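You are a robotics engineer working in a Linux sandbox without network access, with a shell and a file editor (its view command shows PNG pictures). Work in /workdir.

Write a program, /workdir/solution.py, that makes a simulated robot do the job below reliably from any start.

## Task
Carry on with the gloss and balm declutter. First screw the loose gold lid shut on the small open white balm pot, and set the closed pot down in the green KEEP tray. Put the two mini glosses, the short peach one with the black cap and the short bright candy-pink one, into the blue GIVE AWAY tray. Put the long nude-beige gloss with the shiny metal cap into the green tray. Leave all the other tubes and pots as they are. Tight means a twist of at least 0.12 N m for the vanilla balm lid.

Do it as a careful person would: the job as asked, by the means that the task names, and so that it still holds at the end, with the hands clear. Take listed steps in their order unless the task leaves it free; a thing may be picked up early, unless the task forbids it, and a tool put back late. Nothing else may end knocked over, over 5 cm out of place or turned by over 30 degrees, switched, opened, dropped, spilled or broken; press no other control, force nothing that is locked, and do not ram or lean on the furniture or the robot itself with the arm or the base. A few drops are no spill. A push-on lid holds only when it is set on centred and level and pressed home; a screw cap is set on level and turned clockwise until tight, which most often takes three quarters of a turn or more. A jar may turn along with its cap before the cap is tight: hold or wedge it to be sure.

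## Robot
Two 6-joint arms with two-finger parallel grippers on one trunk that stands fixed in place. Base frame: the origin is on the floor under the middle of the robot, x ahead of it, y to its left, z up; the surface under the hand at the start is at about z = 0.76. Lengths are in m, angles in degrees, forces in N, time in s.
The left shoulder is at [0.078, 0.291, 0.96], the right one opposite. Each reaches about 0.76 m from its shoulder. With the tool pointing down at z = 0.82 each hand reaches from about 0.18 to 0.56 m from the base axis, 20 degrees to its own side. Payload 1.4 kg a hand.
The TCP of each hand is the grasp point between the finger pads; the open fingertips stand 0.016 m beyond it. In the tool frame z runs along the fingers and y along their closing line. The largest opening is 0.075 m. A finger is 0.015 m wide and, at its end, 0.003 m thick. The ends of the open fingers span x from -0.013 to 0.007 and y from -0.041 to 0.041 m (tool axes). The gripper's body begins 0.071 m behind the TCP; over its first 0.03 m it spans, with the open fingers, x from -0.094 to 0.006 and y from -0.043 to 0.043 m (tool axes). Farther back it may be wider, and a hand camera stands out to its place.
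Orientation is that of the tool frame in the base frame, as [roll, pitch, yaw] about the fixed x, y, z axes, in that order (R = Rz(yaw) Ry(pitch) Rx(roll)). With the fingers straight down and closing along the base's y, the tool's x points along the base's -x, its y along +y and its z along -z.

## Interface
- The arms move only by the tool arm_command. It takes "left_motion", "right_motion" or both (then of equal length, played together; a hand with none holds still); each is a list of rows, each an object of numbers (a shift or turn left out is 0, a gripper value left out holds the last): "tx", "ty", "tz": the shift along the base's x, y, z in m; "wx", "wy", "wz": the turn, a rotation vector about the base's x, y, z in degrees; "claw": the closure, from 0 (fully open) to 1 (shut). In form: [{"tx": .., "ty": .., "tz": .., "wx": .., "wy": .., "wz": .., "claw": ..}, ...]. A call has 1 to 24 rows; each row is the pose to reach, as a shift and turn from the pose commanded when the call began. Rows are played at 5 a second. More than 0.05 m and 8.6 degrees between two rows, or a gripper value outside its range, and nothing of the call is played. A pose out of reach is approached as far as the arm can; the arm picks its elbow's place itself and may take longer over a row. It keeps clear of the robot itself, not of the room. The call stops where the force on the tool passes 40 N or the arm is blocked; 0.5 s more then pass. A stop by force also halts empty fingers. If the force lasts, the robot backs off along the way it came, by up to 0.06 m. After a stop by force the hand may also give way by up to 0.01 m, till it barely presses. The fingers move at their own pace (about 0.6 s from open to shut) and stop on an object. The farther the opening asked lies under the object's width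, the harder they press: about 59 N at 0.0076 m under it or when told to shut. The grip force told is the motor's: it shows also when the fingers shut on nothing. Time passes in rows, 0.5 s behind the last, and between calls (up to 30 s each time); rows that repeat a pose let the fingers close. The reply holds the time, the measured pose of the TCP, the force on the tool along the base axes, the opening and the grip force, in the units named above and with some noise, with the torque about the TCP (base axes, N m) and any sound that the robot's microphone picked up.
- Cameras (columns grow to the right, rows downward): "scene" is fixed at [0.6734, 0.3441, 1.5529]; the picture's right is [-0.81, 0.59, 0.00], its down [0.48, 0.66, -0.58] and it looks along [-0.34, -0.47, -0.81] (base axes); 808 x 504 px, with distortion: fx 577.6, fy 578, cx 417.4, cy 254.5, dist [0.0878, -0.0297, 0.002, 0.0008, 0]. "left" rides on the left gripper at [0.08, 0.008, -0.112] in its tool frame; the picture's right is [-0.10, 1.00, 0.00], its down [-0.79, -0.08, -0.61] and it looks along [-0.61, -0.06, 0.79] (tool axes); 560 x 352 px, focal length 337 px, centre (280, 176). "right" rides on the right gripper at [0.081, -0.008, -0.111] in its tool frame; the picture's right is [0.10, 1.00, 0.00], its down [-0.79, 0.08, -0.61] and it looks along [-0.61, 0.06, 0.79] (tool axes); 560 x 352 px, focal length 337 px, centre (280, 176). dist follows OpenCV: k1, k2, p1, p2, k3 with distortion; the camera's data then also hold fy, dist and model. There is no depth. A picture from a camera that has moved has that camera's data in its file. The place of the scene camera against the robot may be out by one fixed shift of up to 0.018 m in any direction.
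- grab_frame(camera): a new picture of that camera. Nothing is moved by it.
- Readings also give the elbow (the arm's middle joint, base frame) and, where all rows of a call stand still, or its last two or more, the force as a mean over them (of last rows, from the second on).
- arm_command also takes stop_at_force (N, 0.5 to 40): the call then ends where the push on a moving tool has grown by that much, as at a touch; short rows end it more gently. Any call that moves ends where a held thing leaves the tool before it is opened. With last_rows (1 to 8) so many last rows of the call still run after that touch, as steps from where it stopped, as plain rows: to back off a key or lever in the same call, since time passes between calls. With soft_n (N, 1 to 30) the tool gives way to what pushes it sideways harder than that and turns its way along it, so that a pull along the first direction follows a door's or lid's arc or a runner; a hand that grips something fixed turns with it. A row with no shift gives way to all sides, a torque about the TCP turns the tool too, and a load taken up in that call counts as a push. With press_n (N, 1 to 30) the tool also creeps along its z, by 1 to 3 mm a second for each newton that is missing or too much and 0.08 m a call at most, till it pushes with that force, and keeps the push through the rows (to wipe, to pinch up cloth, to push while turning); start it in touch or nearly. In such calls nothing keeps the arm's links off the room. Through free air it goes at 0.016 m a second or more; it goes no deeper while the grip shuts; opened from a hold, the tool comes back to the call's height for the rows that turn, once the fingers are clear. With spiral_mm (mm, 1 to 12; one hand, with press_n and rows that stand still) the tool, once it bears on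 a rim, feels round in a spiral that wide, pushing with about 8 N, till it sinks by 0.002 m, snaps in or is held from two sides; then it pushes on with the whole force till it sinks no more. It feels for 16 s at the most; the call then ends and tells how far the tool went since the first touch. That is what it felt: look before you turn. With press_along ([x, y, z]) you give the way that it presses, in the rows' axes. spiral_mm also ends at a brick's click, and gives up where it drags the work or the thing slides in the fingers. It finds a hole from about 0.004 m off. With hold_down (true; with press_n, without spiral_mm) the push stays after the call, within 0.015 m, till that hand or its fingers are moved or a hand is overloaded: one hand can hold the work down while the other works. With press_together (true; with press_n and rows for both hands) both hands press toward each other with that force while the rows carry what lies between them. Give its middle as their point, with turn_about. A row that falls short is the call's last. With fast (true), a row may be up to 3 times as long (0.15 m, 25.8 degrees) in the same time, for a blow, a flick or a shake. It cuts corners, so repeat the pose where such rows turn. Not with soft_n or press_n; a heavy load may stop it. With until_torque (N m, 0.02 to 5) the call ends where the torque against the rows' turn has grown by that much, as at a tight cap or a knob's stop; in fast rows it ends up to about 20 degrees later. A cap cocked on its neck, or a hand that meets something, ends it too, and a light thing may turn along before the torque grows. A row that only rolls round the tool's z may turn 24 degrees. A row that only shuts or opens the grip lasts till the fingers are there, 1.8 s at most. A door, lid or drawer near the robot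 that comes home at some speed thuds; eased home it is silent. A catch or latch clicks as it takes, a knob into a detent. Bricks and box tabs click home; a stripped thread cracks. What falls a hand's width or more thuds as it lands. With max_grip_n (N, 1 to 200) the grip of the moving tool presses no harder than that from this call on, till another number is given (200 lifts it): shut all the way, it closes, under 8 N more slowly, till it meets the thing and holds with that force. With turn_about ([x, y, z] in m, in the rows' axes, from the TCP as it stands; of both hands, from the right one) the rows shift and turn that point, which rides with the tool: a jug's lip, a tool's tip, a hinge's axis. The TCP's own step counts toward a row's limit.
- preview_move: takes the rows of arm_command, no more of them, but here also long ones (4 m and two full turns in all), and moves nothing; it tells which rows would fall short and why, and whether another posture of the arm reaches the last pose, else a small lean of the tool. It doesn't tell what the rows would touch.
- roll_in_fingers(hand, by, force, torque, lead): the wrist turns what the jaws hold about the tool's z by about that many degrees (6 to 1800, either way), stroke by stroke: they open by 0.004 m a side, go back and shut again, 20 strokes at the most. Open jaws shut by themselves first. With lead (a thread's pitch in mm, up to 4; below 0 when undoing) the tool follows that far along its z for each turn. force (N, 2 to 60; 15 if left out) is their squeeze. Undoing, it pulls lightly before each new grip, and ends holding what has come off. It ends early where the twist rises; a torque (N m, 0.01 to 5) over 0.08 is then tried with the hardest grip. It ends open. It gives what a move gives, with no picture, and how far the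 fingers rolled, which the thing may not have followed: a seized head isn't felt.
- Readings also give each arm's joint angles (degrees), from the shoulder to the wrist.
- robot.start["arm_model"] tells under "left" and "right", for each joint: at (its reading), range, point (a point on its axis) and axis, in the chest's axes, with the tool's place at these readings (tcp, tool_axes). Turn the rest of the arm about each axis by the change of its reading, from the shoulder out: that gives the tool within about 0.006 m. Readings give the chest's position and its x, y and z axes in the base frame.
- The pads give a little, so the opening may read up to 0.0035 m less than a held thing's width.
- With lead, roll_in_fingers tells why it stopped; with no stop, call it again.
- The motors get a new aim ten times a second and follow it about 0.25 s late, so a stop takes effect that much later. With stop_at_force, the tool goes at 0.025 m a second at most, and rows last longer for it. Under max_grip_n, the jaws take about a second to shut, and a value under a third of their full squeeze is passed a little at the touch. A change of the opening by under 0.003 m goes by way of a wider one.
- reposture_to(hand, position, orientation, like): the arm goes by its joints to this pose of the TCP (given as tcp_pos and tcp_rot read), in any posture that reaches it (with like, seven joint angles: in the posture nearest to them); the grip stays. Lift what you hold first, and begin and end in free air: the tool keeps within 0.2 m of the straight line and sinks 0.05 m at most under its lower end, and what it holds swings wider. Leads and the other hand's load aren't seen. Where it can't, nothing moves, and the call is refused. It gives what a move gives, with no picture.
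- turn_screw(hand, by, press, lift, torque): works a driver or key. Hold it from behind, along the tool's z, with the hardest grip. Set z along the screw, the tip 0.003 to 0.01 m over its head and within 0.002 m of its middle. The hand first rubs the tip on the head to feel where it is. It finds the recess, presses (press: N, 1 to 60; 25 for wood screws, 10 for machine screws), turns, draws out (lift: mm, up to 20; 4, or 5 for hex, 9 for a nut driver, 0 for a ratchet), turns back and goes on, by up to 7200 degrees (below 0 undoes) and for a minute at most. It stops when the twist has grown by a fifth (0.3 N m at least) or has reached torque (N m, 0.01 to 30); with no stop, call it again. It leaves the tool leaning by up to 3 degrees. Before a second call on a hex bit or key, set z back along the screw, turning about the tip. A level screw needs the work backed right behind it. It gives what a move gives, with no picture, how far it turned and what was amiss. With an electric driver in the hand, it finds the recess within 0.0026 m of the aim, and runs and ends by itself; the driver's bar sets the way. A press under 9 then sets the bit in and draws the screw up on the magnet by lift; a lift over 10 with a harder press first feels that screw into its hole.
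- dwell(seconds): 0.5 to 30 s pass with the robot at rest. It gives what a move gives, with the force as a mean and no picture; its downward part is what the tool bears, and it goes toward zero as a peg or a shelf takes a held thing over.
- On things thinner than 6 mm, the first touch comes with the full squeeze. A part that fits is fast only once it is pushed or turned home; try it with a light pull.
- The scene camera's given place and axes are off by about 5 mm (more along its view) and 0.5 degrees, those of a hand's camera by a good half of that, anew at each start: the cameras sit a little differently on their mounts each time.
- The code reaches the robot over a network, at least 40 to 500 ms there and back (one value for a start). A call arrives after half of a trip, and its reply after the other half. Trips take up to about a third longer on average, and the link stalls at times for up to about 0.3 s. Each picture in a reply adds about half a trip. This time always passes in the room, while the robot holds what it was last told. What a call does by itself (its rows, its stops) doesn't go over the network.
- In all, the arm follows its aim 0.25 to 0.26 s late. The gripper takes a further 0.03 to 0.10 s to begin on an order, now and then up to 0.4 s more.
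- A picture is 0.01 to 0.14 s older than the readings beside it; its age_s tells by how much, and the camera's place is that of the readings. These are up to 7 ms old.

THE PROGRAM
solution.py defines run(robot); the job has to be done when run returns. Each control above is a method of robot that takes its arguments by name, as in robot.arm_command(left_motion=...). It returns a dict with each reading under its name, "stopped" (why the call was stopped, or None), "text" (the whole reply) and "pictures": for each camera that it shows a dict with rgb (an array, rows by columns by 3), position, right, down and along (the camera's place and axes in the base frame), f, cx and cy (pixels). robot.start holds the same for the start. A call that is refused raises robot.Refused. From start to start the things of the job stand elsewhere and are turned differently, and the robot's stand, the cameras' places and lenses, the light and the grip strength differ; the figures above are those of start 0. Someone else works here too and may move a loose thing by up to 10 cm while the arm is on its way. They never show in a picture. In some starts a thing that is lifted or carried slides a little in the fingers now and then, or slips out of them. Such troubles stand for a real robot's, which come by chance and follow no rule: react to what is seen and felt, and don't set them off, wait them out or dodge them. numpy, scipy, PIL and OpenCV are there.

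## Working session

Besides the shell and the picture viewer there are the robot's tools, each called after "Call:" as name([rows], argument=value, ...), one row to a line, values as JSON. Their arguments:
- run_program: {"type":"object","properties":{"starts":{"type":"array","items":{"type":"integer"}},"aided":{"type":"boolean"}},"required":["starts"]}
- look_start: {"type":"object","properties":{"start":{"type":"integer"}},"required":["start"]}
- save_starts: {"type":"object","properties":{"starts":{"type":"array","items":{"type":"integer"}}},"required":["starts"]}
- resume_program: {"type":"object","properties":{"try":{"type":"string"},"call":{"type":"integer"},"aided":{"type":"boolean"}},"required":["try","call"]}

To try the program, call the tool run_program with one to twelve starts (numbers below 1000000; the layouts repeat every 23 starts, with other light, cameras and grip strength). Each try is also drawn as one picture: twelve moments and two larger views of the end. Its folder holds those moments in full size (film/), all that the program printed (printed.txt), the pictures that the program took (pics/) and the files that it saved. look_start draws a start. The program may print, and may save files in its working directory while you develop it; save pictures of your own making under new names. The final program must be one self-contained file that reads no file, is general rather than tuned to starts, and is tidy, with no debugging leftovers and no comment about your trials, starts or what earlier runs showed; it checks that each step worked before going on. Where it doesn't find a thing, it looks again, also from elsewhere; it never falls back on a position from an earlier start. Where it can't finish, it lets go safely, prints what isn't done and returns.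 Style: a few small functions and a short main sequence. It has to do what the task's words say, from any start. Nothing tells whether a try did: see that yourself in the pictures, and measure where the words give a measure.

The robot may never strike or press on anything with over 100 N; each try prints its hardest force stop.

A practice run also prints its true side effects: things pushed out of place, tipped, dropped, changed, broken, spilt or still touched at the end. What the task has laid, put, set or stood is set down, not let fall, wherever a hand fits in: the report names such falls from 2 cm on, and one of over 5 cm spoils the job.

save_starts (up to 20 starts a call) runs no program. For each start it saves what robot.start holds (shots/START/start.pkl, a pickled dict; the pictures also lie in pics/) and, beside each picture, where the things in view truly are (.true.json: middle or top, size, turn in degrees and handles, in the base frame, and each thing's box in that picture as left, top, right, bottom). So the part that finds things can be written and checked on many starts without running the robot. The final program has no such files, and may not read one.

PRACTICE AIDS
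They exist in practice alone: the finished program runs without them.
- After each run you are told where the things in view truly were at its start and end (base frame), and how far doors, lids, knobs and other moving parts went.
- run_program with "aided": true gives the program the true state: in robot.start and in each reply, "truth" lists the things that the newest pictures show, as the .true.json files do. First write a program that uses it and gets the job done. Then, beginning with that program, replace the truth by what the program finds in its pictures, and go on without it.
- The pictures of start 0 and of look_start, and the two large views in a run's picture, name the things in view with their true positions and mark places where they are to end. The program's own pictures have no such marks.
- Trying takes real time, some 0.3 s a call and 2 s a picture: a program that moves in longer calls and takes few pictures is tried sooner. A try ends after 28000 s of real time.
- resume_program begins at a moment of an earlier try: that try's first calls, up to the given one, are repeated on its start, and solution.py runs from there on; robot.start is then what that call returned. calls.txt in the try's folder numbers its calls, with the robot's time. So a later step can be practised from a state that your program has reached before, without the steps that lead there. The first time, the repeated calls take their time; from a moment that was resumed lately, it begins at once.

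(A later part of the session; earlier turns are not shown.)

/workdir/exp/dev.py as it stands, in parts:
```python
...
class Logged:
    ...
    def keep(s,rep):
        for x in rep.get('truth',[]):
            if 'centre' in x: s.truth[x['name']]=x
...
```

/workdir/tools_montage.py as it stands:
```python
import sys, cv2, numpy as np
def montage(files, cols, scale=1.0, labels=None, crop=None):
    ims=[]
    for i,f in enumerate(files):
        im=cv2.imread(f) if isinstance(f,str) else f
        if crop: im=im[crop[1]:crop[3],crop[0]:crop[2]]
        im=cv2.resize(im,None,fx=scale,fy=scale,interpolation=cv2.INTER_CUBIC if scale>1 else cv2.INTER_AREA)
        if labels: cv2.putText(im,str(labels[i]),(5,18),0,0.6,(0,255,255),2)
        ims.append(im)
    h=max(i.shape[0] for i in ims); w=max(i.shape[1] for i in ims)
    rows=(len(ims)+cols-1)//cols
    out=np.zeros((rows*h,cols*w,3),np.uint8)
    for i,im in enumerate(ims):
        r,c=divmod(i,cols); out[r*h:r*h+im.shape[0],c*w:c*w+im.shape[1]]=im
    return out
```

Call:
run_program(starts=[221,222,223,224,225,226,231,232,233,234,235,260])

```text
start 221: the program ran to its end; ended at 868 s after 468 calls; force stops 0; side effects: none; picture: runs/052_start221/film.png
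truly, at the start (base frame, m): vanilla balm pot middle [0.489, 0.12, 0.768], turned 172.0 degrees; keep tray top [0.364, -0.238, 0.764], turned 67.0 degrees; peach mini lip gloss middle [0.59, 0.163, 0.767], turned -39.0 degrees; give away tray middle [0.413, 0.271, 0.774], turned 119.0 degrees; pink mini lip gloss middle [0.601, 0.153, 0.766], turned -39.0 degrees; nude lip gloss middle [0.529, -0.165, 0.767], turned -174.0 degrees; keep tray middle [0.364, -0.238, 0.774], turned 67.0 degrees; vanilla balm lid middle [0.52, -0.04, 0.764], turned -90.0 degrees; nude lip gloss wand middle [0.531, -0.184, 0.767], turned -174.0 degrees; clear lip gloss middle [0.604, -0.152, 0.767], turned 176.0 degrees; clear lip gloss wand middle [0.603, -0.171, 0.767], turned 176.0 degrees; coral lip gloss wand middle [0.619, -0.164, 0.767], turned -4.0 degrees; coral lip gloss middle [0.617, -0.182, 0.767], turned -4.0 degrees; slim cherry lipstick middle [0.62, -0.046, 0.766], turned -22.0 degrees; slim cherry lipstick cap middle [0.638, -0.001, 0.766], turned -22.0 degrees; peach mini lip gloss wand middle [0.6, 0.175, 0.767], turned -39.0 degrees
truly, at the end (base frame, m): vanilla balm pot middle [0.364, -0.279, 0.772], turned 65.0 degrees; keep tray top [0.364, -0.238, 0.764], turned 67.0 degrees; peach mini lip gloss middle [0.393, 0.259, 0.771], turned 28.0 degrees; give away tray middle [0.413, 0.271, 0.774], turned 119.0 degrees; pink mini lip gloss middle [0.438, 0.26, 0.77], turned 30.0 degrees; nude lip gloss middle [0.349, -0.217, 0.771], turned 157.0 degrees; keep tray middle [0.364, -0.238, 0.774], turned 67.0 degrees; vanilla balm lid middle [0.364, -0.279, 0.779], turned -121.0 degrees; nude lip gloss wand middle [0.342, -0.235, 0.771], turned 157.0 degrees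; peach mini lip gloss wand middle [0.385, 0.273, 0.771], turned 28.0 degrees; pink mini lip gloss wand middle [0.432, 0.271, 0.77], turned 30.0 degrees; glass of water middle [0.5, -0.55, 0.806], turned -90.0 degrees; makeup brush middle [0.56, -0.44, 0.776], turned -10.0 degrees; swatch tile middle [0.58, 0.455, 0.763], turned -87.0 degrees
Trying again: the open pot is not to be seen

start 222: the program ran to its end; ended at 711 s after 398 calls; force stops 0; side effects: none; picture: runs/052_start222/film.png
truly, at the start (base frame, m): vanilla balm pot middle [0.462, -0.005, 0.768], turned 102.0 degrees; keep tray top [0.361, -0.159, 0.764], turned -139.0 degrees; peach mini lip gloss middle [0.59, 0.113, 0.767], turned -39.0 degrees; give away tray middle [0.457, 0.135, 0.774], turned -89.0 degrees; pink mini lip gloss middle [0.601, 0.103, 0.766], turned -39.0 degrees; nude lip gloss middle [0.529, -0.215, 0.767], turned -174.0 degrees; keep tray middle [0.361, -0.159, 0.774], turned -139.0 degrees; peach mini lip gloss wand middle [0.6, 0.125, 0.767], turned -39.0 degrees; vanilla balm lid middle [0.52, -0.09, 0.764], turned -90.0 degrees; pink mini lip gloss wand middle [0.609, 0.113, 0.766], turned -39.0 degrees; dusty rose lip gloss middle [0.619, 0.103, 0.767], turned -40.0 degrees; plum lip gloss middle [0.627, 0.089, 0.767], turned -40.0 degrees; pearl lip oil middle [0.636, 0.058, 0.769], turned -40.0 degrees; dusty rose lip gloss wand middle [0.63, 0.116, 0.767], turned -40.0 degrees; slim lilac lip gloss middle [0.641, 0.086, 0.765], turned -41.0 degrees; plum lip gloss wand middle [0.638, 0.101, 0.767], turned -40.0 degrees
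truly, at the end (base frame, m): vanilla balm pot middle [0.377, -0.123, 0.772], turned 136.0 degrees; keep tray top [0.361, -0.159, 0.764], turned -139.0 degrees; peach mini lip gloss middle [0.437, 0.134, 0.771], turned 0.0 degrees; give away tray middle [0.457, 0.135, 0.774], turned -89.0 degrees; pink mini lip gloss middle [0.473, 0.114, 0.77], turned 0.0 degrees; nude lip gloss middle [0.381, -0.168, 0.771], turned 131.0 degrees; keep tray middle [0.361, -0.159, 0.774], turned -139.0 degrees; nude lip gloss wand middle [0.367, -0.18, 0.771], turned 131.0 degrees; vanilla balm lid middle [0.377, -0.123, 0.779], turned 140.0 degrees; peach mini lip gloss wand middle [0.437, 0.15, 0.771], turned 0.0 degrees; glass of water middle [0.5, -0.6, 0.806], turned -90.0 degrees; swatch tile middle [0.58, 0.405, 0.763], turned -87.0 degrees; pink mini lip gloss wand middle [0.473, 0.126, 0.77], turned 0.0 degrees; makeup brush middle [0.56, -0.49, 0.776], turned -10.0 degrees; clear lip gloss wand middle [0.603, -0.221, 0.767], turned 176.0 degrees; coral lip gloss middle [0.617, -0.232, 0.767], turned -4.0 degrees

start 223: the program ran to its end; ended at 867 s after 398 calls; force stops 0; side effects: none; picture: runs/052_start223/film.png
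truly, at the start (base frame, m): vanilla balm pot middle [0.567, 0.13, 0.768], turned 69.0 degrees; keep tray top [0.317, -0.056, 0.764], turned 119.0 degrees; peach mini lip gloss middle [0.59, 0.213, 0.767], turned -39.0 degrees; give away tray middle [0.386, 0.332, 0.774], turned 48.0 degrees; pink mini lip gloss middle [0.601, 0.203, 0.766], turned -39.0 degrees; nude lip gloss middle [0.529, -0.115, 0.767], turned -174.0 degrees; keep tray middle [0.317, -0.056, 0.774], turned 119.0 degrees; vanilla balm lid middle [0.52, 0.01, 0.764], turned -90.0 degrees; nude lip gloss wand middle [0.531, -0.134, 0.767], turned -174.0 degrees; peach mini lip gloss wand middle [0.6, 0.225, 0.767], turned -39.0 degrees; dusty rose lip gloss middle [0.619, 0.203, 0.767], turned -40.0 degrees; pink mini lip gloss wand middle [0.609, 0.213, 0.766], turned -39.0 degrees; plum lip gloss middle [0.627, 0.189, 0.767], turned -40.0 degrees; pearl lip oil middle [0.636, 0.158, 0.769], turned -40.0 degrees; slim lilac lip gloss middle [0.641, 0.186, 0.765], turned -41.0 degrees; dusty rose lip gloss wand middle [0.63, 0.216, 0.767], turned -40.0 degrees
truly, at the end (base frame, m): vanilla balm pot middle [0.281, -0.033, 0.772], turned 144.0 degrees; keep tray top [0.317, -0.056, 0.764], turned 119.0 degrees; peach mini lip gloss middle [0.366, 0.344, 0.771], turned -43.0 degrees; give away tray middle [0.386, 0.332, 0.774], turned 48.0 degrees; pink mini lip gloss middle [0.387, 0.301, 0.77], turned -40.0 degrees; nude lip gloss middle [0.345, -0.07, 0.771], turned 29.0 degrees; keep tray middle [0.317, -0.056, 0.774], turned 119.0 degrees; peach mini lip gloss wand middle [0.377, 0.356, 0.771], turned -43.0 degrees; pink mini lip gloss wand middle [0.395, 0.31, 0.77], turned -40.0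 degrees; glass of water middle [0.5, -0.5, 0.806], turned -90.0 degrees; makeup brush middle [0.56, -0.39, 0.776], turned -10.0 degrees; vanilla balm lid middle [0.281, -0.033, 0.779], turned -2.0 degrees; swatch tile middle [0.58, 0.505, 0.763], turned -87.0 degrees; nude lip gloss wand middle [0.336, -0.053, 0.771], turned 29.0 degrees

start 224: the program ran to its end; ended at 720 s after 404 calls; force stops 0; side effects: none; picture: runs/052_start224/film.png
truly, at the start (base frame, m): vanilla balm pot middle [0.392, 0.066, 0.768], turned 105.0 degrees; keep tray top [0.281, -0.144, 0.764], turned 166.0 degrees; peach mini lip gloss middle [0.54, 0.163, 0.767], turned -39.0 degrees; give away tray middle [0.405, 0.216, 0.774], turned 21.0 degrees; pink mini lip gloss middle [0.551, 0.153, 0.766], turned -39.0 degrees; nude lip gloss middle [0.479, -0.165, 0.767], turned -174.0 degrees; keep tray middle [0.281, -0.144, 0.774], turned 166.0 degrees; vanilla balm lid middle [0.47, -0.04, 0.764], turned -90.0 degrees; nude lip gloss wand middle [0.481, -0.184, 0.767], turned -174.0 degrees; clear lip gloss middle [0.554, -0.152, 0.767], turned 176.0 degrees; clear lip gloss wand middle [0.553, -0.171, 0.767], turned 176.0 degrees; coral lip gloss wand middle [0.569, -0.164, 0.767], turned -4.0 degrees; peach mini lip gloss wand middle [0.55, 0.175, 0.767], turned -39.0 degrees; coral lip gloss middle [0.567, -0.182, 0.767], turned -4.0 degrees; slim cherry lipstick middle [0.57, -0.046, 0.766], turned -22.0 degrees; dusty rose lip gloss middle [0.569, 0.153, 0.767], turned -40.0 degrees
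truly, at the end (base frame, m): vanilla balm pot middle [0.318, -0.137, 0.772], turned -154.0 degrees; keep tray top [0.281, -0.144, 0.764], turned 166.0 degrees; peach mini lip gloss middle [0.345, 0.173, 0.771], turned -66.0 degrees; give away tray middle [0.355, 0.157, 0.774], turned 22.0 degrees; pink mini lip gloss middle [0.34, 0.134, 0.77], turned -68.0 degrees; nude lip gloss middle [0.294, -0.17, 0.771], turned 76.0 degrees; keep tray middle [0.281, -0.144, 0.774], turned 166.0 degrees; glass of water middle [0.45, -0.55, 0.806], turned -90.0 degrees; nude lip gloss wand middle [0.276, -0.165, 0.771], turned 76.0 degrees; peach mini lip gloss wand middle [0.359, 0.179, 0.771], turned -66.0 degrees; vanilla balm lid middle [0.318, -0.137, 0.779], turned -52.0 degrees; pink mini lip gloss wand middle [0.351, 0.138, 0.77], turned -68.0 degrees; makeup brush middle [0.51, -0.44, 0.776], turned -10.0 degrees; swatch tile middle [0.53, 0.455, 0.763], turned -87.0 degrees; clear lip gloss wand middle [0.553, -0.171, 0.767], turned 176.0 degrees; coral lip gloss middle [0.567, -0.182, 0.767], turned -4.0 degrees

start 225: the program ran to its end; ended at 700 s after 381 calls; force stops 0; side effects: none; picture: runs/052_start225/film.png
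truly, at the start (base frame, m): vanilla balm pot middle [0.526, 0.171, 0.768], turned -41.0 degrees; keep tray top [0.318, -0.018, 0.764], turned -171.0 degrees; peach mini lip gloss middle [0.59, 0.163, 0.767], turned -39.0 degrees; give away tray middle [0.402, 0.21, 0.774], turned 110.0 degrees; pink mini lip gloss middle [0.601, 0.153, 0.766], turned -39.0 degrees; nude lip gloss middle [0.529, -0.165, 0.767], turned -174.0 degrees; keep tray middle [0.318, -0.018, 0.774], turned -171.0 degrees; vanilla balm lid middle [0.52, -0.04, 0.764], turned -90.0 degrees; nude lip gloss wand middle [0.531, -0.184, 0.767], turned -174.0 degrees; peach mini lip gloss wand middle [0.6, 0.175, 0.767], turned -39.0 degrees; pink mini lip gloss wand middle [0.609, 0.163, 0.766], turned -39.0 degrees; dusty rose lip gloss middle [0.619, 0.153, 0.767], turned -40.0 degrees; clear lip gloss middle [0.604, -0.152, 0.767], turned 176.0 degrees; clear lip gloss wand middle [0.603, -0.171, 0.767], turned 176.0 degrees; plum lip gloss middle [0.627, 0.139, 0.767], turned -40.0 degrees; dusty rose lip gloss wand middle [0.63, 0.166, 0.767], turned -40.0 degrees
truly, at the end (base frame, m): vanilla balm pot middle [0.283, -0.048, 0.772], turned 18.0 degrees; keep tray top [0.318, -0.018, 0.764], turned -171.0 degrees; peach mini lip gloss middle [0.426, 0.192, 0.771], turned 19.0 degrees; give away tray middle [0.402, 0.21, 0.774], turned 110.0 degrees; pink mini lip gloss middle [0.385, 0.208, 0.77], turned 19.0 degrees; nude lip gloss middle [0.294, -0.006, 0.771], turned -82.0 degrees; keep tray middle [0.318, -0.018, 0.774], turned -171.0 degrees; pink mini lip gloss wand middle [0.381, 0.219, 0.77], turned 19.0 degrees; peach mini lip gloss wand middle [0.42, 0.207, 0.771], turned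 19.0 degrees; glass of water middle [0.5, -0.55, 0.806], turned -90.0 degrees; swatch tile middle [0.58, 0.455, 0.763], turned -87.0 degrees; vanilla balm lid middle [0.283, -0.048, 0.779], turned 11.0 degrees; makeup brush middle [0.56, -0.44, 0.776], turned -10.0 degrees

start 226: the program ran to its end; ended at 829 s after 372 calls; force stops 0; side effects: none; picture: runs/052_start226/film.png
truly, at the start (base frame, m): vanilla balm pot middle [0.464, 0.043, 0.768], turned -170.0 degrees; keep tray top [0.357, -0.171, 0.764], turned -44.0 degrees; peach mini lip gloss middle [0.59, 0.163, 0.767], turned -39.0 degrees; give away tray middle [0.432, 0.25, 0.774], turned 91.0 degrees; pink mini lip gloss middle [0.601, 0.154, 0.766], turned -39.0 degrees; nude lip gloss middle [0.529, -0.165, 0.767], turned -174.0 degrees; keep tray middle [0.357, -0.171, 0.774], turned -44.0 degrees; vanilla balm lid middle [0.52, -0.04, 0.764], turned -90.0 degrees; nude lip gloss wand middle [0.531, -0.184, 0.767], turned -174.0 degrees; peach mini lip gloss wand middle [0.6, 0.175, 0.767], turned -39.0 degrees; dusty rose lip gloss middle [0.619, 0.153, 0.767], turned -40.0 degrees; pink mini lip gloss wand middle [0.609, 0.163, 0.766], turned -39.0 degrees; clear lip gloss middle [0.604, -0.152, 0.767], turned 176.0 degrees; plum lip gloss middle [0.627, 0.139, 0.767], turned -40.0 degrees; clear lip gloss wand middle [0.603, -0.171, 0.767], turned 176.0 degrees; pearl lip oil middle [0.636, 0.108, 0.769], turned -40.0 degrees
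truly, at the end (base frame, m): vanilla balm pot middle [0.397, -0.185, 0.772], turned -113.0 degrees; keep tray top [0.357, -0.171, 0.764], turned -44.0 degrees; peach mini lip gloss middle [0.411, 0.248, 0.771], turned -1.0 degrees; give away tray middle [0.432, 0.25, 0.774], turned 91.0 degrees; pink mini lip gloss middle [0.446, 0.229, 0.77], turned 1.0 degrees; nude lip gloss middle [0.331, -0.175, 0.771], turned -135.0 degrees; keep tray middle [0.357, -0.171, 0.774], turned -44.0 degrees; peach mini lip gloss wand middle [0.412, 0.264, 0.771], turned -1.0 degrees; nude lip gloss wand middle [0.345, -0.188, 0.771], turned -135.0 degrees; pink mini lip gloss wand middle [0.446, 0.241, 0.77], turned 1.0 degrees; vanilla balm lid middle [0.397, -0.185, 0.779], turned -21.0 degrees; swatch tile middle [0.58, 0.455, 0.763], turned -87.0 degrees; makeup brush middle [0.56, -0.44, 0.776], turned -10.0 degrees

start 231: the program ran to its end; ended at 706 s after 382 calls; force stops 0; side effects: none; picture: runs/052_start231/film.png
truly, at the start (base frame, m): vanilla balm pot middle [0.512, 0.024, 0.768], turned 26.0 degrees; keep tray top [0.367, -0.081, 0.764], turned 145.0 degrees; peach mini lip gloss middle [0.59, 0.113, 0.767], turned -39.0 degrees; give away tray middle [0.368, 0.193, 0.774], turned 72.0 degrees; pink mini lip gloss middle [0.601, 0.103, 0.766], turned -39.0 degrees; nude lip gloss middle [0.529, -0.215, 0.767], turned -174.0 degrees; keep tray middle [0.367, -0.081, 0.774], turned 145.0 degrees; vanilla balm lid middle [0.52, -0.09, 0.764], turned -90.0 degrees; nude lip gloss wand middle [0.531, -0.234, 0.767], turned -174.0 degrees; peach mini lip gloss wand middle [0.6, 0.125, 0.767], turned -39.0 degrees; clear lip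 gloss middle [0.604, -0.202, 0.767], turned 176.0 degrees; slim cherry lipstick middle [0.62, -0.096, 0.766], turned -22.0 degrees; pink mini lip gloss wand middle [0.609, 0.113, 0.766], turned -39.0 degrees; dusty rose lip gloss middle [0.619, 0.103, 0.767], turned -40.0 degrees; coral lip gloss wand middle [0.619, -0.214, 0.767], turned -4.0 degrees; clear lip gloss wand middle [0.603, -0.221, 0.767], turned 176.0 degrees
truly, at the end (base frame, m): vanilla balm pot middle [0.408, -0.089, 0.772], turned 116.0 degrees; keep tray top [0.367, -0.081, 0.764], turned 145.0 degrees; peach mini lip gloss middle [0.347, 0.198, 0.771], turned -19.0 degrees; give away tray middle [0.368, 0.193, 0.774], turned 72.0 degrees; pink mini lip gloss middle [0.373, 0.167, 0.77], turned -16.0 degrees; nude lip gloss middle [0.343, -0.089, 0.771], turned -125.0 degrees; keep tray middle [0.367, -0.081, 0.774], turned 145.0 degrees; peach mini lip gloss wand middle [0.353, 0.213, 0.771], turned -19.0 degrees; pink mini lip gloss wand middle [0.377, 0.179, 0.77], turned -16.0 degrees; glass of water middle [0.5, -0.6, 0.806], turned -90.0 degrees; nude lip gloss wand middle [0.359, -0.1, 0.771], turned -125.0 degrees; swatch tile middle [0.58, 0.405, 0.763], turned -87.0 degrees; vanilla balm lid middle [0.408, -0.089, 0.779], turned 7.0 degrees; makeup brush middle [0.56, -0.49, 0.776], turned -10.0 degrees; clear lip gloss wand middle [0.603, -0.221, 0.767], turned 176.0 degrees

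start 232: the program ran to its end; ended at 764 s after 406 calls; force stops 0; side effects: none; picture: runs/052_start232/film.png
truly, at the start (base frame, m): vanilla balm pot middle [0.521, -0.005, 0.768], turned 75.0 degrees; keep tray top [0.422, -0.151, 0.764], turned 133.0 degrees; peach mini lip gloss middle [0.64, 0.113, 0.767], turned -39.0 degrees; give away tray middle [0.364, 0.206, 0.774], turned 159.0 degrees; pink mini lip gloss middle [0.651, 0.103, 0.766], turned -39.0 degrees; nude lip gloss middle [0.579, -0.215, 0.767], turned -174.0 degrees; keep tray middle [0.422, -0.151, 0.774], turned 133.0 degrees; vanilla balm lid middle [0.57, -0.09, 0.764], turned -90.0 degrees; nude lip gloss wand middle [0.581, -0.234, 0.767], turned -174.0 degrees; clear lip gloss middle [0.654, -0.202, 0.767], turned 176.0 degrees; clear lip gloss wand middle [0.653, -0.221, 0.767], turned 176.0 degrees; slim cherry lipstick middle [0.67, -0.096, 0.766], turned -22.0 degrees; coral lip gloss wand middle [0.669, -0.214, 0.767], turned -4.0 degrees; coral lip gloss middle [0.667, -0.232, 0.767], turned -4.0 degrees; slim cherry lipstick cap middle [0.688, -0.051, 0.766], turned -22.0 degrees; peach mini lip gloss wand middle [0.65, 0.125, 0.767], turned -39.0 degrees
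truly, at the end (base frame, m): vanilla balm pot middle [0.482, -0.223, 0.772], turned 145.0 degrees; keep tray top [0.448, -0.206, 0.764], turned 132.0 degrees; peach mini lip gloss middle [0.331, 0.199, 0.771], turned -113.0 degrees; give away tray middle [0.364, 0.206, 0.774], turned 159.0 degrees; pink mini lip gloss middle [0.388, 0.216, 0.77], turned 70.0 degrees; nude lip gloss middle [0.417, -0.197, 0.771], turned -138.0 degrees; keep tray middle [0.448, -0.206, 0.774], turned 132.0 degrees; pink mini lip gloss wand middle [0.377, 0.22, 0.77], turned 70.0 degrees; peach mini lip gloss wand middle [0.346, 0.193, 0.771], turned -113.0 degrees; nude lip gloss wand middle [0.429, -0.211, 0.771], turned -138.0 degrees; vanilla balm lid middle [0.482, -0.223, 0.779], turned -3.0 degrees; glass of water middle [0.55, -0.6, 0.806], turned -90.0 degrees; swatch tile middle [0.63, 0.405, 0.763], turned -87.0 degrees; makeup brush middle [0.61, -0.49, 0.776], turned -10.0 degrees

start 233: the program ran to its end; ended at 742 s after 373 calls; force stops 0; side effects: none; picture: runs/052_start233/film.png
truly, at the start (base frame, m): vanilla balm pot middle [0.459, -0.032, 0.768], turned 163.0 degrees; keep tray top [0.277, -0.16, 0.764], turned -73.0 degrees; peach mini lip gloss middle [0.59, 0.113, 0.767], turned -39.0 degrees; give away tray middle [0.341, 0.133, 0.774], turned -39.0 degrees; pink mini lip gloss middle [0.601, 0.103, 0.766], turned -39.0 degrees; nude lip gloss middle [0.529, -0.215, 0.767], turned -174.0 degrees; keep tray middle [0.277, -0.16, 0.774], turned -73.0 degrees; nude lip gloss wand middle [0.531, -0.234, 0.767], turned -174.0 degrees; vanilla balm lid middle [0.52, -0.09, 0.764], turned -90.0 degrees; clear lip gloss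 wand middle [0.603, -0.221, 0.767], turned 176.0 degrees; clear lip gloss middle [0.604, -0.202, 0.767], turned 176.0 degrees; coral lip gloss middle [0.617, -0.232, 0.767], turned -4.0 degrees; coral lip gloss wand middle [0.619, -0.214, 0.767], turned -4.0 degrees; slim cherry lipstick middle [0.62, -0.096, 0.766], turned -22.0 degrees; orchid shimmer lip gloss middle [0.675, -0.221, 0.771], turned -14.0 degrees; slim cherry lipstick cap middle [0.638, -0.051, 0.766], turned -22.0 degrees
truly, at the end (base frame, m): vanilla balm pot middle [0.246, -0.132, 0.772], turned -152.0 degrees; keep tray top [0.277, -0.16, 0.764], turned -73.0 degrees; peach mini lip gloss middle [0.33, 0.115, 0.771], turned 51.0 degrees; give away tray middle [0.341, 0.133, 0.774], turned -39.0 degrees; pink mini lip gloss middle [0.369, 0.133, 0.77], turned 52.0 degrees; nude lip gloss middle [0.287, -0.132, 0.771], turned -164.0 degrees; keep tray middle [0.277, -0.16, 0.774], turned -73.0 degrees; nude lip gloss wand middle [0.292, -0.15, 0.771], turned -164.0 degrees; vanilla balm lid middle [0.246, -0.132, 0.779], turned -127.0 degrees; pink mini lip gloss wand middle [0.359, 0.141, 0.77], turned 52.0 degrees; peach mini lip gloss wand middle [0.318, 0.125, 0.771], turned 51.0 degrees; glass of water middle [0.5, -0.6, 0.806], turned -90.0 degrees; swatch tile middle [0.58, 0.405, 0.763], turned -87.0 degrees; makeup brush middle [0.56, -0.49, 0.776], turned -10.0 degrees; clear lip gloss wand middle [0.603, -0.221, 0.767], turned 176.0 degrees; coral lip gloss middle [0.617, -0.232, 0.767], turned -4.0 degrees

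start 234: the program ran to its end; ended at 1024 s after 483 calls; force stops 0; side effects: none; picture: runs/052_start234/film.png
truly, at the start (base frame, m): vanilla balm pot middle [0.462, 0.095, 0.768], turned 161.0 degrees; keep tray top [0.293, -0.134, 0.764], turned -152.0 degrees; peach mini lip gloss middle [0.59, 0.213, 0.767], turned -39.0 degrees; give away tray middle [0.33, 0.171, 0.774], turned -4.0 degrees; pink mini lip gloss middle [0.601, 0.204, 0.766], turned -39.0 degrees; nude lip gloss middle [0.529, -0.115, 0.767], turned -174.0 degrees; keep tray middle [0.293, -0.134, 0.774], turned -152.0 degrees; vanilla balm lid middle [0.52, 0.01, 0.764], turned -90.0 degrees; nude lip gloss wand middle [0.531, -0.134, 0.767], turned -174.0 degrees; peach mini lip gloss wand middle [0.6, 0.225, 0.767], turned -39.0 degrees; dusty rose lip gloss middle [0.619, 0.203, 0.767], turned -40.0 degrees; clear lip gloss middle [0.604, -0.102, 0.767], turned 176.0 degrees; plum lip gloss middle [0.627, 0.189, 0.767], turned -40.0 degrees; pink mini lip gloss wand middle [0.609, 0.213, 0.766], turned -39.0 degrees; clear lip gloss wand middle [0.603, -0.121, 0.767], turned 176.0 degrees; pearl lip oil middle [0.636, 0.158, 0.769], turned -40.0 degrees
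truly, at the end (base frame, m): vanilla balm pot middle [0.315, -0.102, 0.772], turned -130.0 degrees; keep tray top [0.293, -0.134, 0.764], turned -152.0 degrees; peach mini lip gloss middle [0.329, 0.149, 0.771], turned 83.0 degrees; give away tray middle [0.33, 0.171, 0.774], turned -4.0 degrees; pink mini lip gloss middle [0.353, 0.183, 0.77], turned 87.0 degrees; nude lip gloss middle [0.312, -0.15, 0.771], turned 118.0 degrees; keep tray middle [0.293, -0.134, 0.774], turned -152.0 degrees; nude lip gloss wand middle [0.295, -0.159, 0.771], turned 118.0 degrees; pink mini lip gloss wand middle [0.34, 0.183, 0.77], turned 87.0 degrees; glass of water middle [0.5, -0.5, 0.806], turned -90.0 degrees; peach mini lip gloss wand middle [0.313, 0.15, 0.771], turned 83.0 degrees; vanilla balm lid middle [0.315, -0.102, 0.779], turned 28.0 degrees; makeup brush middle [0.56, -0.39, 0.776], turned -10.0 degrees; swatch tile middle [0.58, 0.505, 0.763], turned -87.0 degrees
Trying again: the open pot is not to be seen

start 235: the program ran to its end; ended at 788 s after 395 calls; force stops 0; side effects: none; picture: runs/052_start235/film.png
truly, at the start (base frame, m): vanilla balm pot middle [0.486, 0.009, 0.768], turned -150.0 degrees; keep tray top [0.382, -0.317, 0.764], turned -72.0 degrees; peach mini lip gloss middle [0.59, 0.113, 0.767], turned -39.0 degrees; give away tray middle [0.477, 0.153, 0.774], turned -109.0 degrees; pink mini lip gloss middle [0.601, 0.103, 0.766], turned -39.0 degrees; nude lip gloss middle [0.529, -0.215, 0.767], turned -174.0 degrees; keep tray middle [0.382, -0.317, 0.774], turned -72.0 degrees; swatch tile middle [0.58, 0.405, 0.763], turned -87.0 degrees; vanilla balm lid middle [0.52, -0.09, 0.764], turned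 -90.0 degrees; nude lip gloss wand middle [0.531, -0.234, 0.767], turned -174.0 degrees; clear lip gloss middle [0.604, -0.202, 0.767], turned 176.0 degrees; clear lip gloss wand middle [0.603, -0.221, 0.767], turned 176.0 degrees; coral lip gloss middle [0.617, -0.232, 0.767], turned -4.0 degrees; coral lip gloss wand middle [0.619, -0.214, 0.767], turned -4.0 degrees; slim cherry lipstick middle [0.62, -0.096, 0.766], turned -22.0 degrees
truly, at the end (base frame, m): vanilla balm pot middle [0.406, -0.346, 0.772], turned -98.0 degrees; keep tray top [0.382, -0.317, 0.764], turned -72.0 degrees; peach mini lip gloss middle [0.456, 0.158, 0.771], turned -20.0 degrees; give away tray middle [0.477, 0.153, 0.774], turned -109.0 degrees; pink mini lip gloss middle [0.483, 0.128, 0.77], turned -17.0 degrees; nude lip gloss middle [0.367, -0.337, 0.771], turned 18.0 degrees; keep tray middle [0.382, -0.317, 0.774], turned -72.0 degrees; nude lip gloss wand middle [0.361, -0.319, 0.771], turned 18.0 degrees; vanilla balm lid middle [0.406, -0.346, 0.779], turned -115.0 degrees; glass of water middle [0.5, -0.6, 0.806], turned -90.0 degrees; peach mini lip gloss wand middle [0.461, 0.173, 0.771], turned -20.0 degrees; swatch tile middle [0.58, 0.405, 0.763], turned -87.0 degrees; makeup brush middle [0.56, -0.49, 0.776], turned -10.0 degrees; pink mini lip gloss wand middle [0.487, 0.14, 0.77], turned -17.0 degrees; clear lip gloss wand middle [0.603, -0.221, 0.767], turned 176.0 degrees; coral lip gloss middle [0.617, -0.232, 0.767], turned -4.0 degrees

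start 260: the program ran to its end; ended at 843 s after 417 calls; force stops 0; side effects: none; picture: runs/052_start260/film.png
truly, at the start (base frame, m): vanilla balm pot middle [0.501, 0.144, 0.768], turned 24.0 degrees; keep tray top [0.406, -0.208, 0.764], turned 166.0 degrees; peach mini lip gloss middle [0.59, 0.163, 0.767], turned -39.0 degrees; give away tray middle [0.364, 0.279, 0.774], turned -100.0 degrees; pink mini lip gloss middle [0.601, 0.154, 0.766], turned -39.0 degrees; nude lip gloss middle [0.529, -0.165, 0.767], turned -174.0 degrees; keep tray middle [0.406, -0.208, 0.774], turned 166.0 degrees; vanilla balm lid middle [0.52, -0.04, 0.764], turned -90.0 degrees; swatch tile middle [0.58, 0.455, 0.763], turned -87.0 degrees; nude lip gloss wand middle [0.531, -0.184, 0.767], turned -174.0 degrees; clear lip gloss middle [0.604, -0.152, 0.767], turned 176.0 degrees; clear lip gloss wand middle [0.603, -0.171, 0.767], turned 176.0 degrees; slim cherry lipstick middle [0.62, -0.046, 0.766], turned -22.0 degrees; coral lip gloss wand middle [0.619, -0.163, 0.767], turned -4.0 degrees; coral lip gloss middle [0.617, -0.182, 0.767], turned -4.0 degrees
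truly, at the end (base frame, m): vanilla balm pot middle [0.405, -0.135, 0.772], turned 95.0 degrees; keep tray top [0.364, -0.141, 0.764], turned 166.0 degrees; peach mini lip gloss middle [0.343, 0.282, 0.771], turned -12.0 degrees; give away tray middle [0.364, 0.279, 0.774], turned -100.0 degrees; pink mini lip gloss middle [0.373, 0.256, 0.77], turned -9.0 degrees; nude lip gloss middle [0.369, -0.161, 0.771], turned 77.0 degrees; keep tray middle [0.364, -0.141, 0.774], turned 166.0 degrees; peach mini lip gloss wand middle [0.346, 0.297, 0.771], turned -12.0 degrees; pink mini lip gloss wand middle [0.375, 0.268, 0.77], turned -9.0 degrees; nude lip gloss wand middle [0.351, -0.156, 0.771], turned 77.0 degrees; glass of water middle [0.5, -0.55, 0.806], turned -90.0 degrees; vanilla balm lid middle [0.405, -0.135, 0.779], turned 22.0 degrees; makeup brush middle [0.56, -0.44, 0.776], turned -10.0 degrees; swatch tile middle [0.58, 0.455, 0.763], turned -87.0 degrees
```

```bash
cd /workdir; cmp solution.py runs/052_start221/solution.py && echo same file; ls runs/052_start221/film; cat > exp/ends.py <<'E'
import numpy as np
# start: keep(x,y,yaw), give(x,y,yaw), pot(x,y), peach(x,y), pink(x,y), nude(x,y)
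D={221:[(364,-238,67),(413,271,119),(364,-279),(393,259),(438,260),(349,-217)],222:[(361,-159,-139),(457,135,-89),(377,-123),(437,134),(473,114),(381,-168)],
223:[(317,-56,119),(386,332,48),(281,-33),(366,344),(387,301),(345,-70)],224:[(281,-144,166),(355,157,22),(318,-137),(345,173),(340,134),(294,-170)],
225:[(318,-18,-171),(402,210,110),(283,-48),(426,192),(385,208),(294,-6)],226:[(357,-171,-44),(432,250,91),(397,-185),(411,248),(446,229),(331,-175)],
231:[(367,-81,145),(368,193,72),(408,-89),(347,198),(373,167),(343,-89)],232:[(448,-206,132),(364,206,159),(482,-223),(331,199),(388,216),(417,-197)],
233:[(277,-160,-73),(341,133,-39),(246,-132),(330,115),(369,133),(287,-132)],234:[(293,-134,-152),(330,171,-4),(315,-102),(329,149),(353,183),(312,-150)],
235:[(382,-317,-72),(477,153,-109),(406,-346),(456,158),(483,128),(367,-337)],260:[(364,-141,166),(364,279,-100),(405,-135),(343,282),(373,256),(369,-161)]}
for s,(k,g,*t) in D.items():
    o=[]
    for n,p,tr in zip(['pot','peach','pink','nude'],t,[k,g,g,k]):
        a=np.radians(tr[2]); q=np.array([[np.cos(a),np.sin(a)],[-np.sin(a),np.cos(a)]])@np.subtract(p,tr[:2]); o.append('%s %3d,%3d'%(n,*np.abs(q)))
    print(s,*o,sep=' | ')
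print('tray floor half-size 80,52 mm')
E
python3 exp/ends.py; python3 - <<'E'
import cv2,sys
sys.path.insert(0,'/workdir')
from tools_montage import montage
import glob
S=[221,222,223,224,225,226,231,232,233,234,235,260]
ims=[]
for s in S:
    im=cv2.imread('/workdir/runs/052_start%d/film.png'%s)
    fs=sorted(glob.glob('/workdir/runs/052_start%d/film/*'%s)); f=[x for x in fs if x.split('/')[-1][:2].isdigit()]
    ims.append(cv2.resize(cv2.imread((f or fs)[-1]),(640,400)))
cv2.imwrite('/workdir/tmp/m.png',montage(ims,3,1.0,labels=S))
E
```

```text
same file
00_0s.png
01_39s.png
02_67s.png
03_103s.png
04_164s.png
05_204s.png
06_292s.png
07_362s.png
08_502s.png
09_693s.png
10_771s.png
11_868s.png
221 | pot  37, 16 | peach   0, 23 | pink  21, 16 | nude  13, 22
222 | pot  35, 16 | peach   0, 20 | pink  21, 15 | nude   9, 19
223 | pot  37, 20 | peach   4, 22 | pink  22, 21 | nude  25, 17
224 | pot  34, 15 | peach   3, 18 | pink  22, 15 | nude  18, 22
225 | pot  39, 24 | peach  25, 16 | pink   3, 16 | nude  21, 15
226 | pot  38, 17 | peach   1, 21 | pink  21, 13 | nude  15, 20
231 | pot  38, 16 | peach   1, 21 | pink  23, 12 | nude  15, 20
232 | pot  35, 13 | peach  28, 18 | pink  18, 17 | nude  27, 17
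233 | pot  35, 21 | peach   2, 20 | pink  21, 17 | nude  23, 17
234 | pot  34, 17 | peach   0, 22 | pink  22, 13 | nude   9, 23
235 | pot  34, 13 | peach   2, 21 | pink  21, 13 | nude  14, 20
260 | pot  38, 15 | peach   0, 21 | pink  21, 12 | nude   9, 18
tray floor half-size 80,52 mm
```

View /workdir/tmp/m.png

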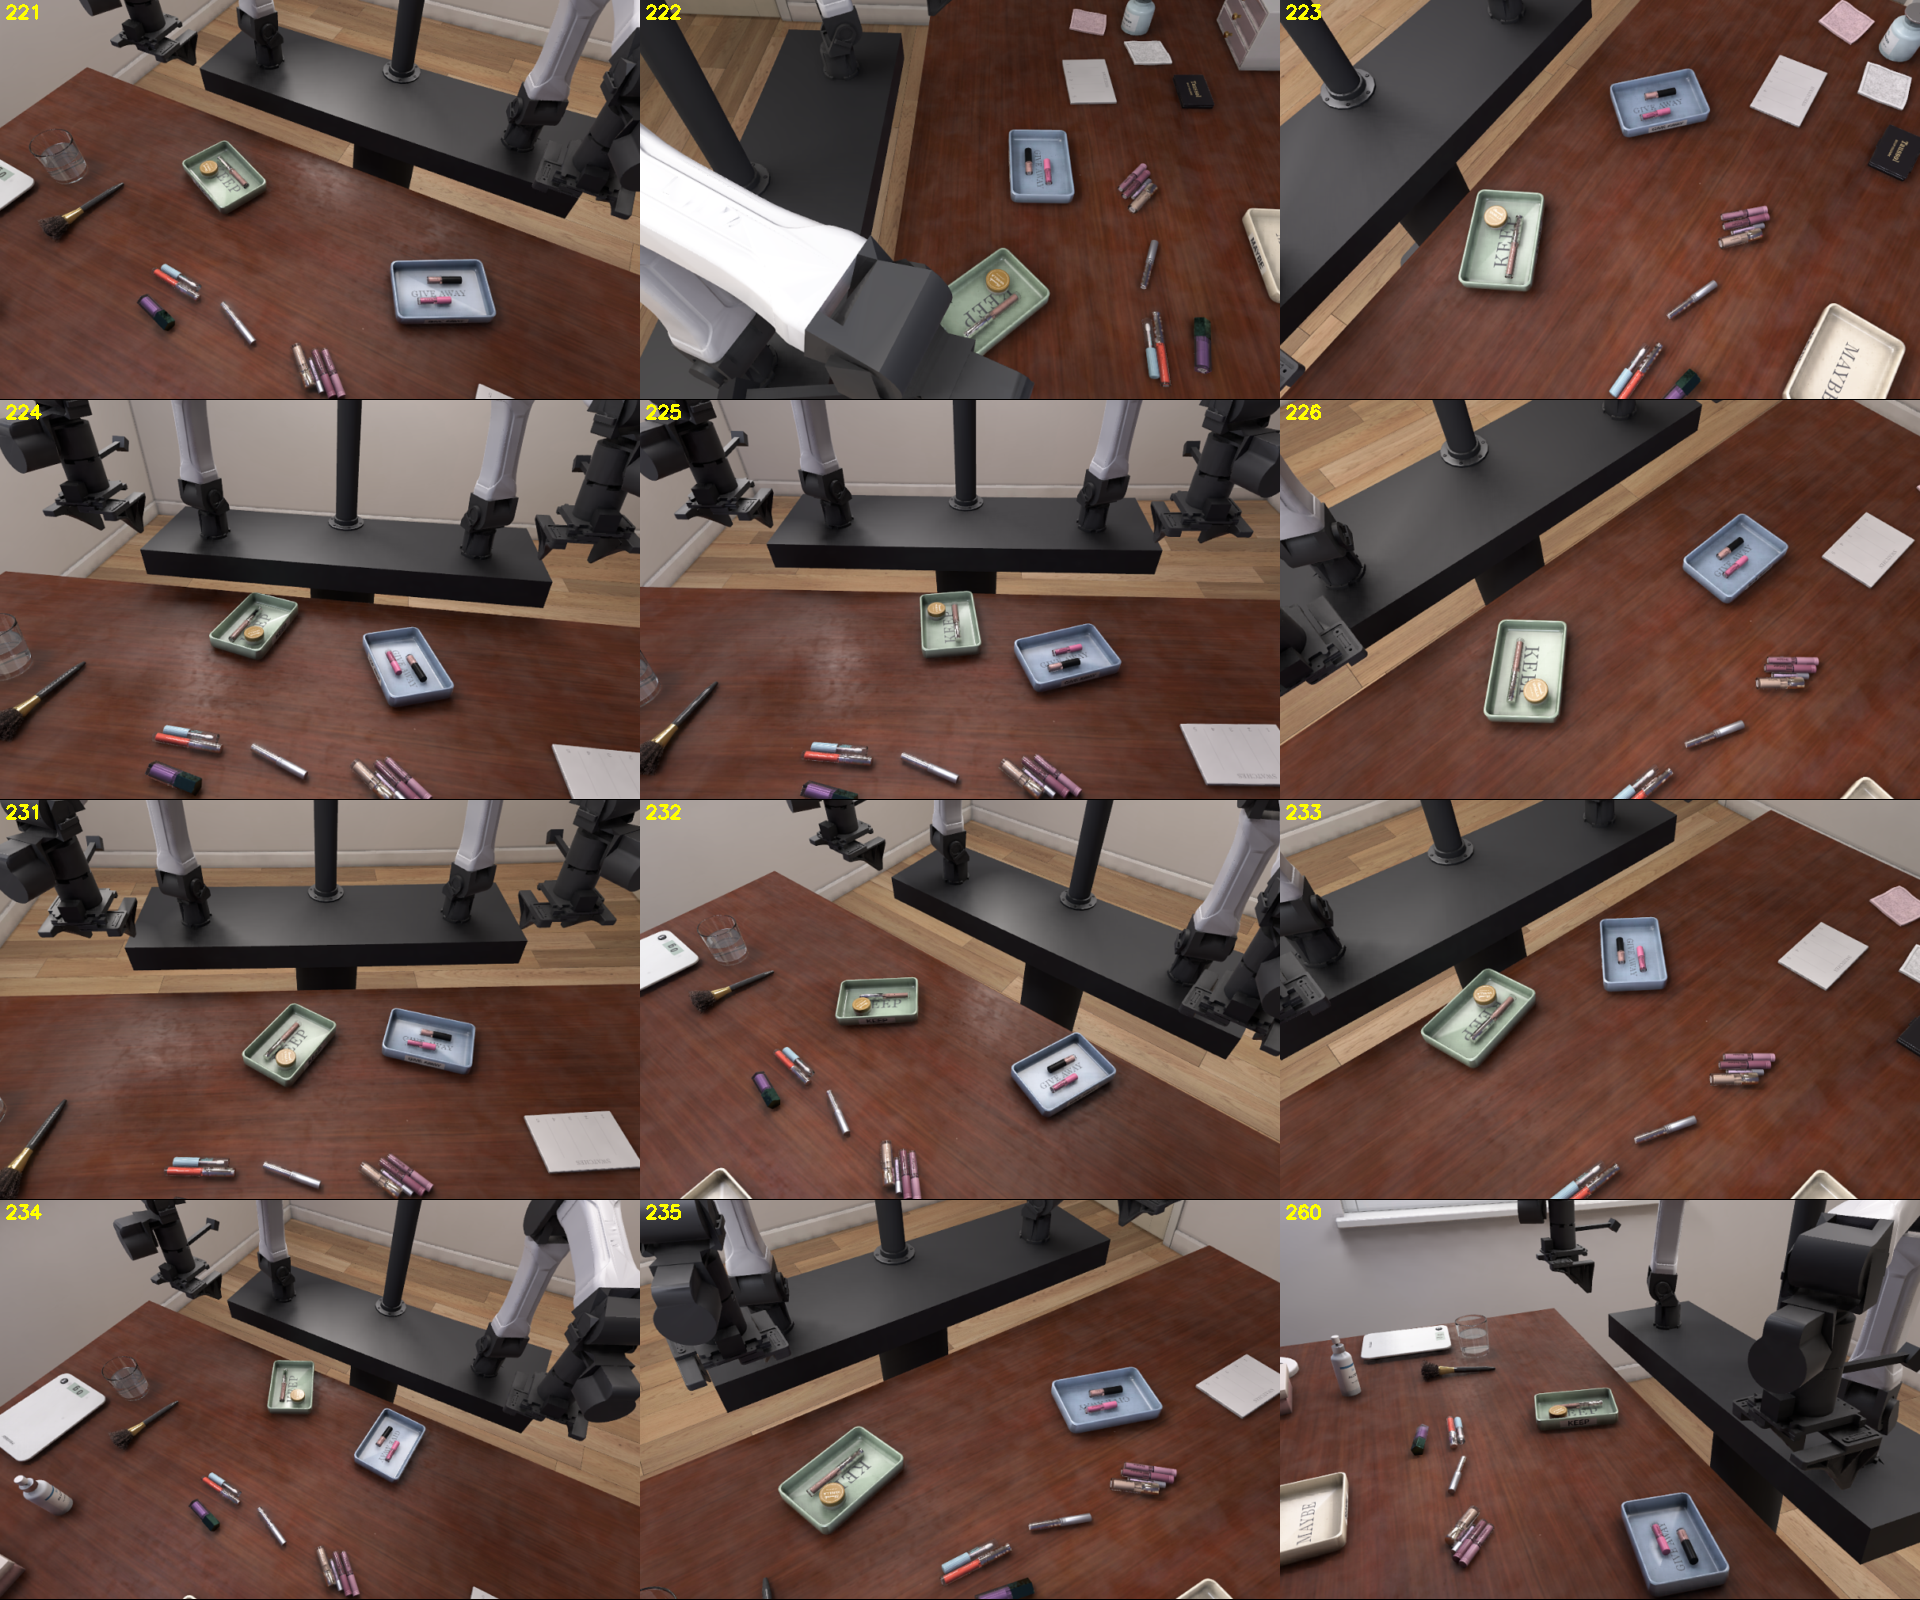

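```bash
cd /workdir; for s in 221 234 224 232 260; do echo $s $(ls runs/052_start$s/pics | grep png | sed -n '24,200p' | sed 's/_\(.\).*png/\1/' | tr '\n' ' ' | cut -c1-260); done
python3 - <<'E'
import cv2,sys,glob
sys.path.insert(0,'/workdir')
from tools_montage import montage
ims=[];L=[]
for s in (221,234):
    fs=sorted(glob.glob('/workdir/runs/052_start%d/pics/*.png'%s))[23:28]
    for f in fs: ims.append(cv2.resize(cv2.imread(f),(384,241))); L.append('%d %s'%(s,f.split('/')[-1][:-4]))
cv2.imwrite('/workdir/tmp/m.png',montage(ims,5,1.0,labels=L))
E
```

```text
221 086l 090l 095l 103l 106l 110l 113l 118l 121l 125l 128l 132l 135l 140r 143r 147r 150r 153r 157r 160r 163r 167r 170r 175l 178l 183l 186l 215r 219r 222r 240r 243r 246r 262l 266l 279l 293l 306l 320l 333l 344l 357r 361r 365r 368r 385r 393r 397l 401l 404l 407l 417l
234 088l 092l 097l 100l 111l 114l 118l 123l 126l 130l 133l 136l 140l 144l 148r 152r 155r 158r 163r 167r 170r 174r 177r 181r 186l 189l 193l 197l 218l 221l 224l 239l 242l 254l 268l 280l 295l 309l 325l 343l 360r 365l 369l 373l 388l 391l 408r 412l 415l 418l 421l 441l
224 083r 086r 091r 096r 119r 124r 127r 140r 143r 146r 173r 187r 201r 215r 230r 242r 256r 271r 274r 278r 282r 297r 305r 310l 314l 317l 321l 324l 341l 350l 353l 356l 359l 362l 382l 392l 396r 400r 405r 408r 426r 436r 439r 443l 446l 451r
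232 085r 088r 092r 095r 121r 125r 129r 147r 151r 166l 169l 185l 201l 213l 226l 242l 256l 273r 277r 280r 284r 288r 300r 309r 313l 316l 320l 324l 341l 350l 354l 357l 360l 363l 383l 394l 398r 401r 405r 408r 432r 440r 443r 447l 450l 455r
260 092l 096l 101l 104l 140r 144r 147r 165r 168r 172r 185l 188l 204l 219l 233l 245l 258l 270l 287r 290r 293r 297r 301r 315r 324r 328l 331l 335l 338l 355l 364l 367l 370l 374l 378l 401l 410l 414r 418r 422r 425r 444r 454r 457r 461l 465l 469r
```

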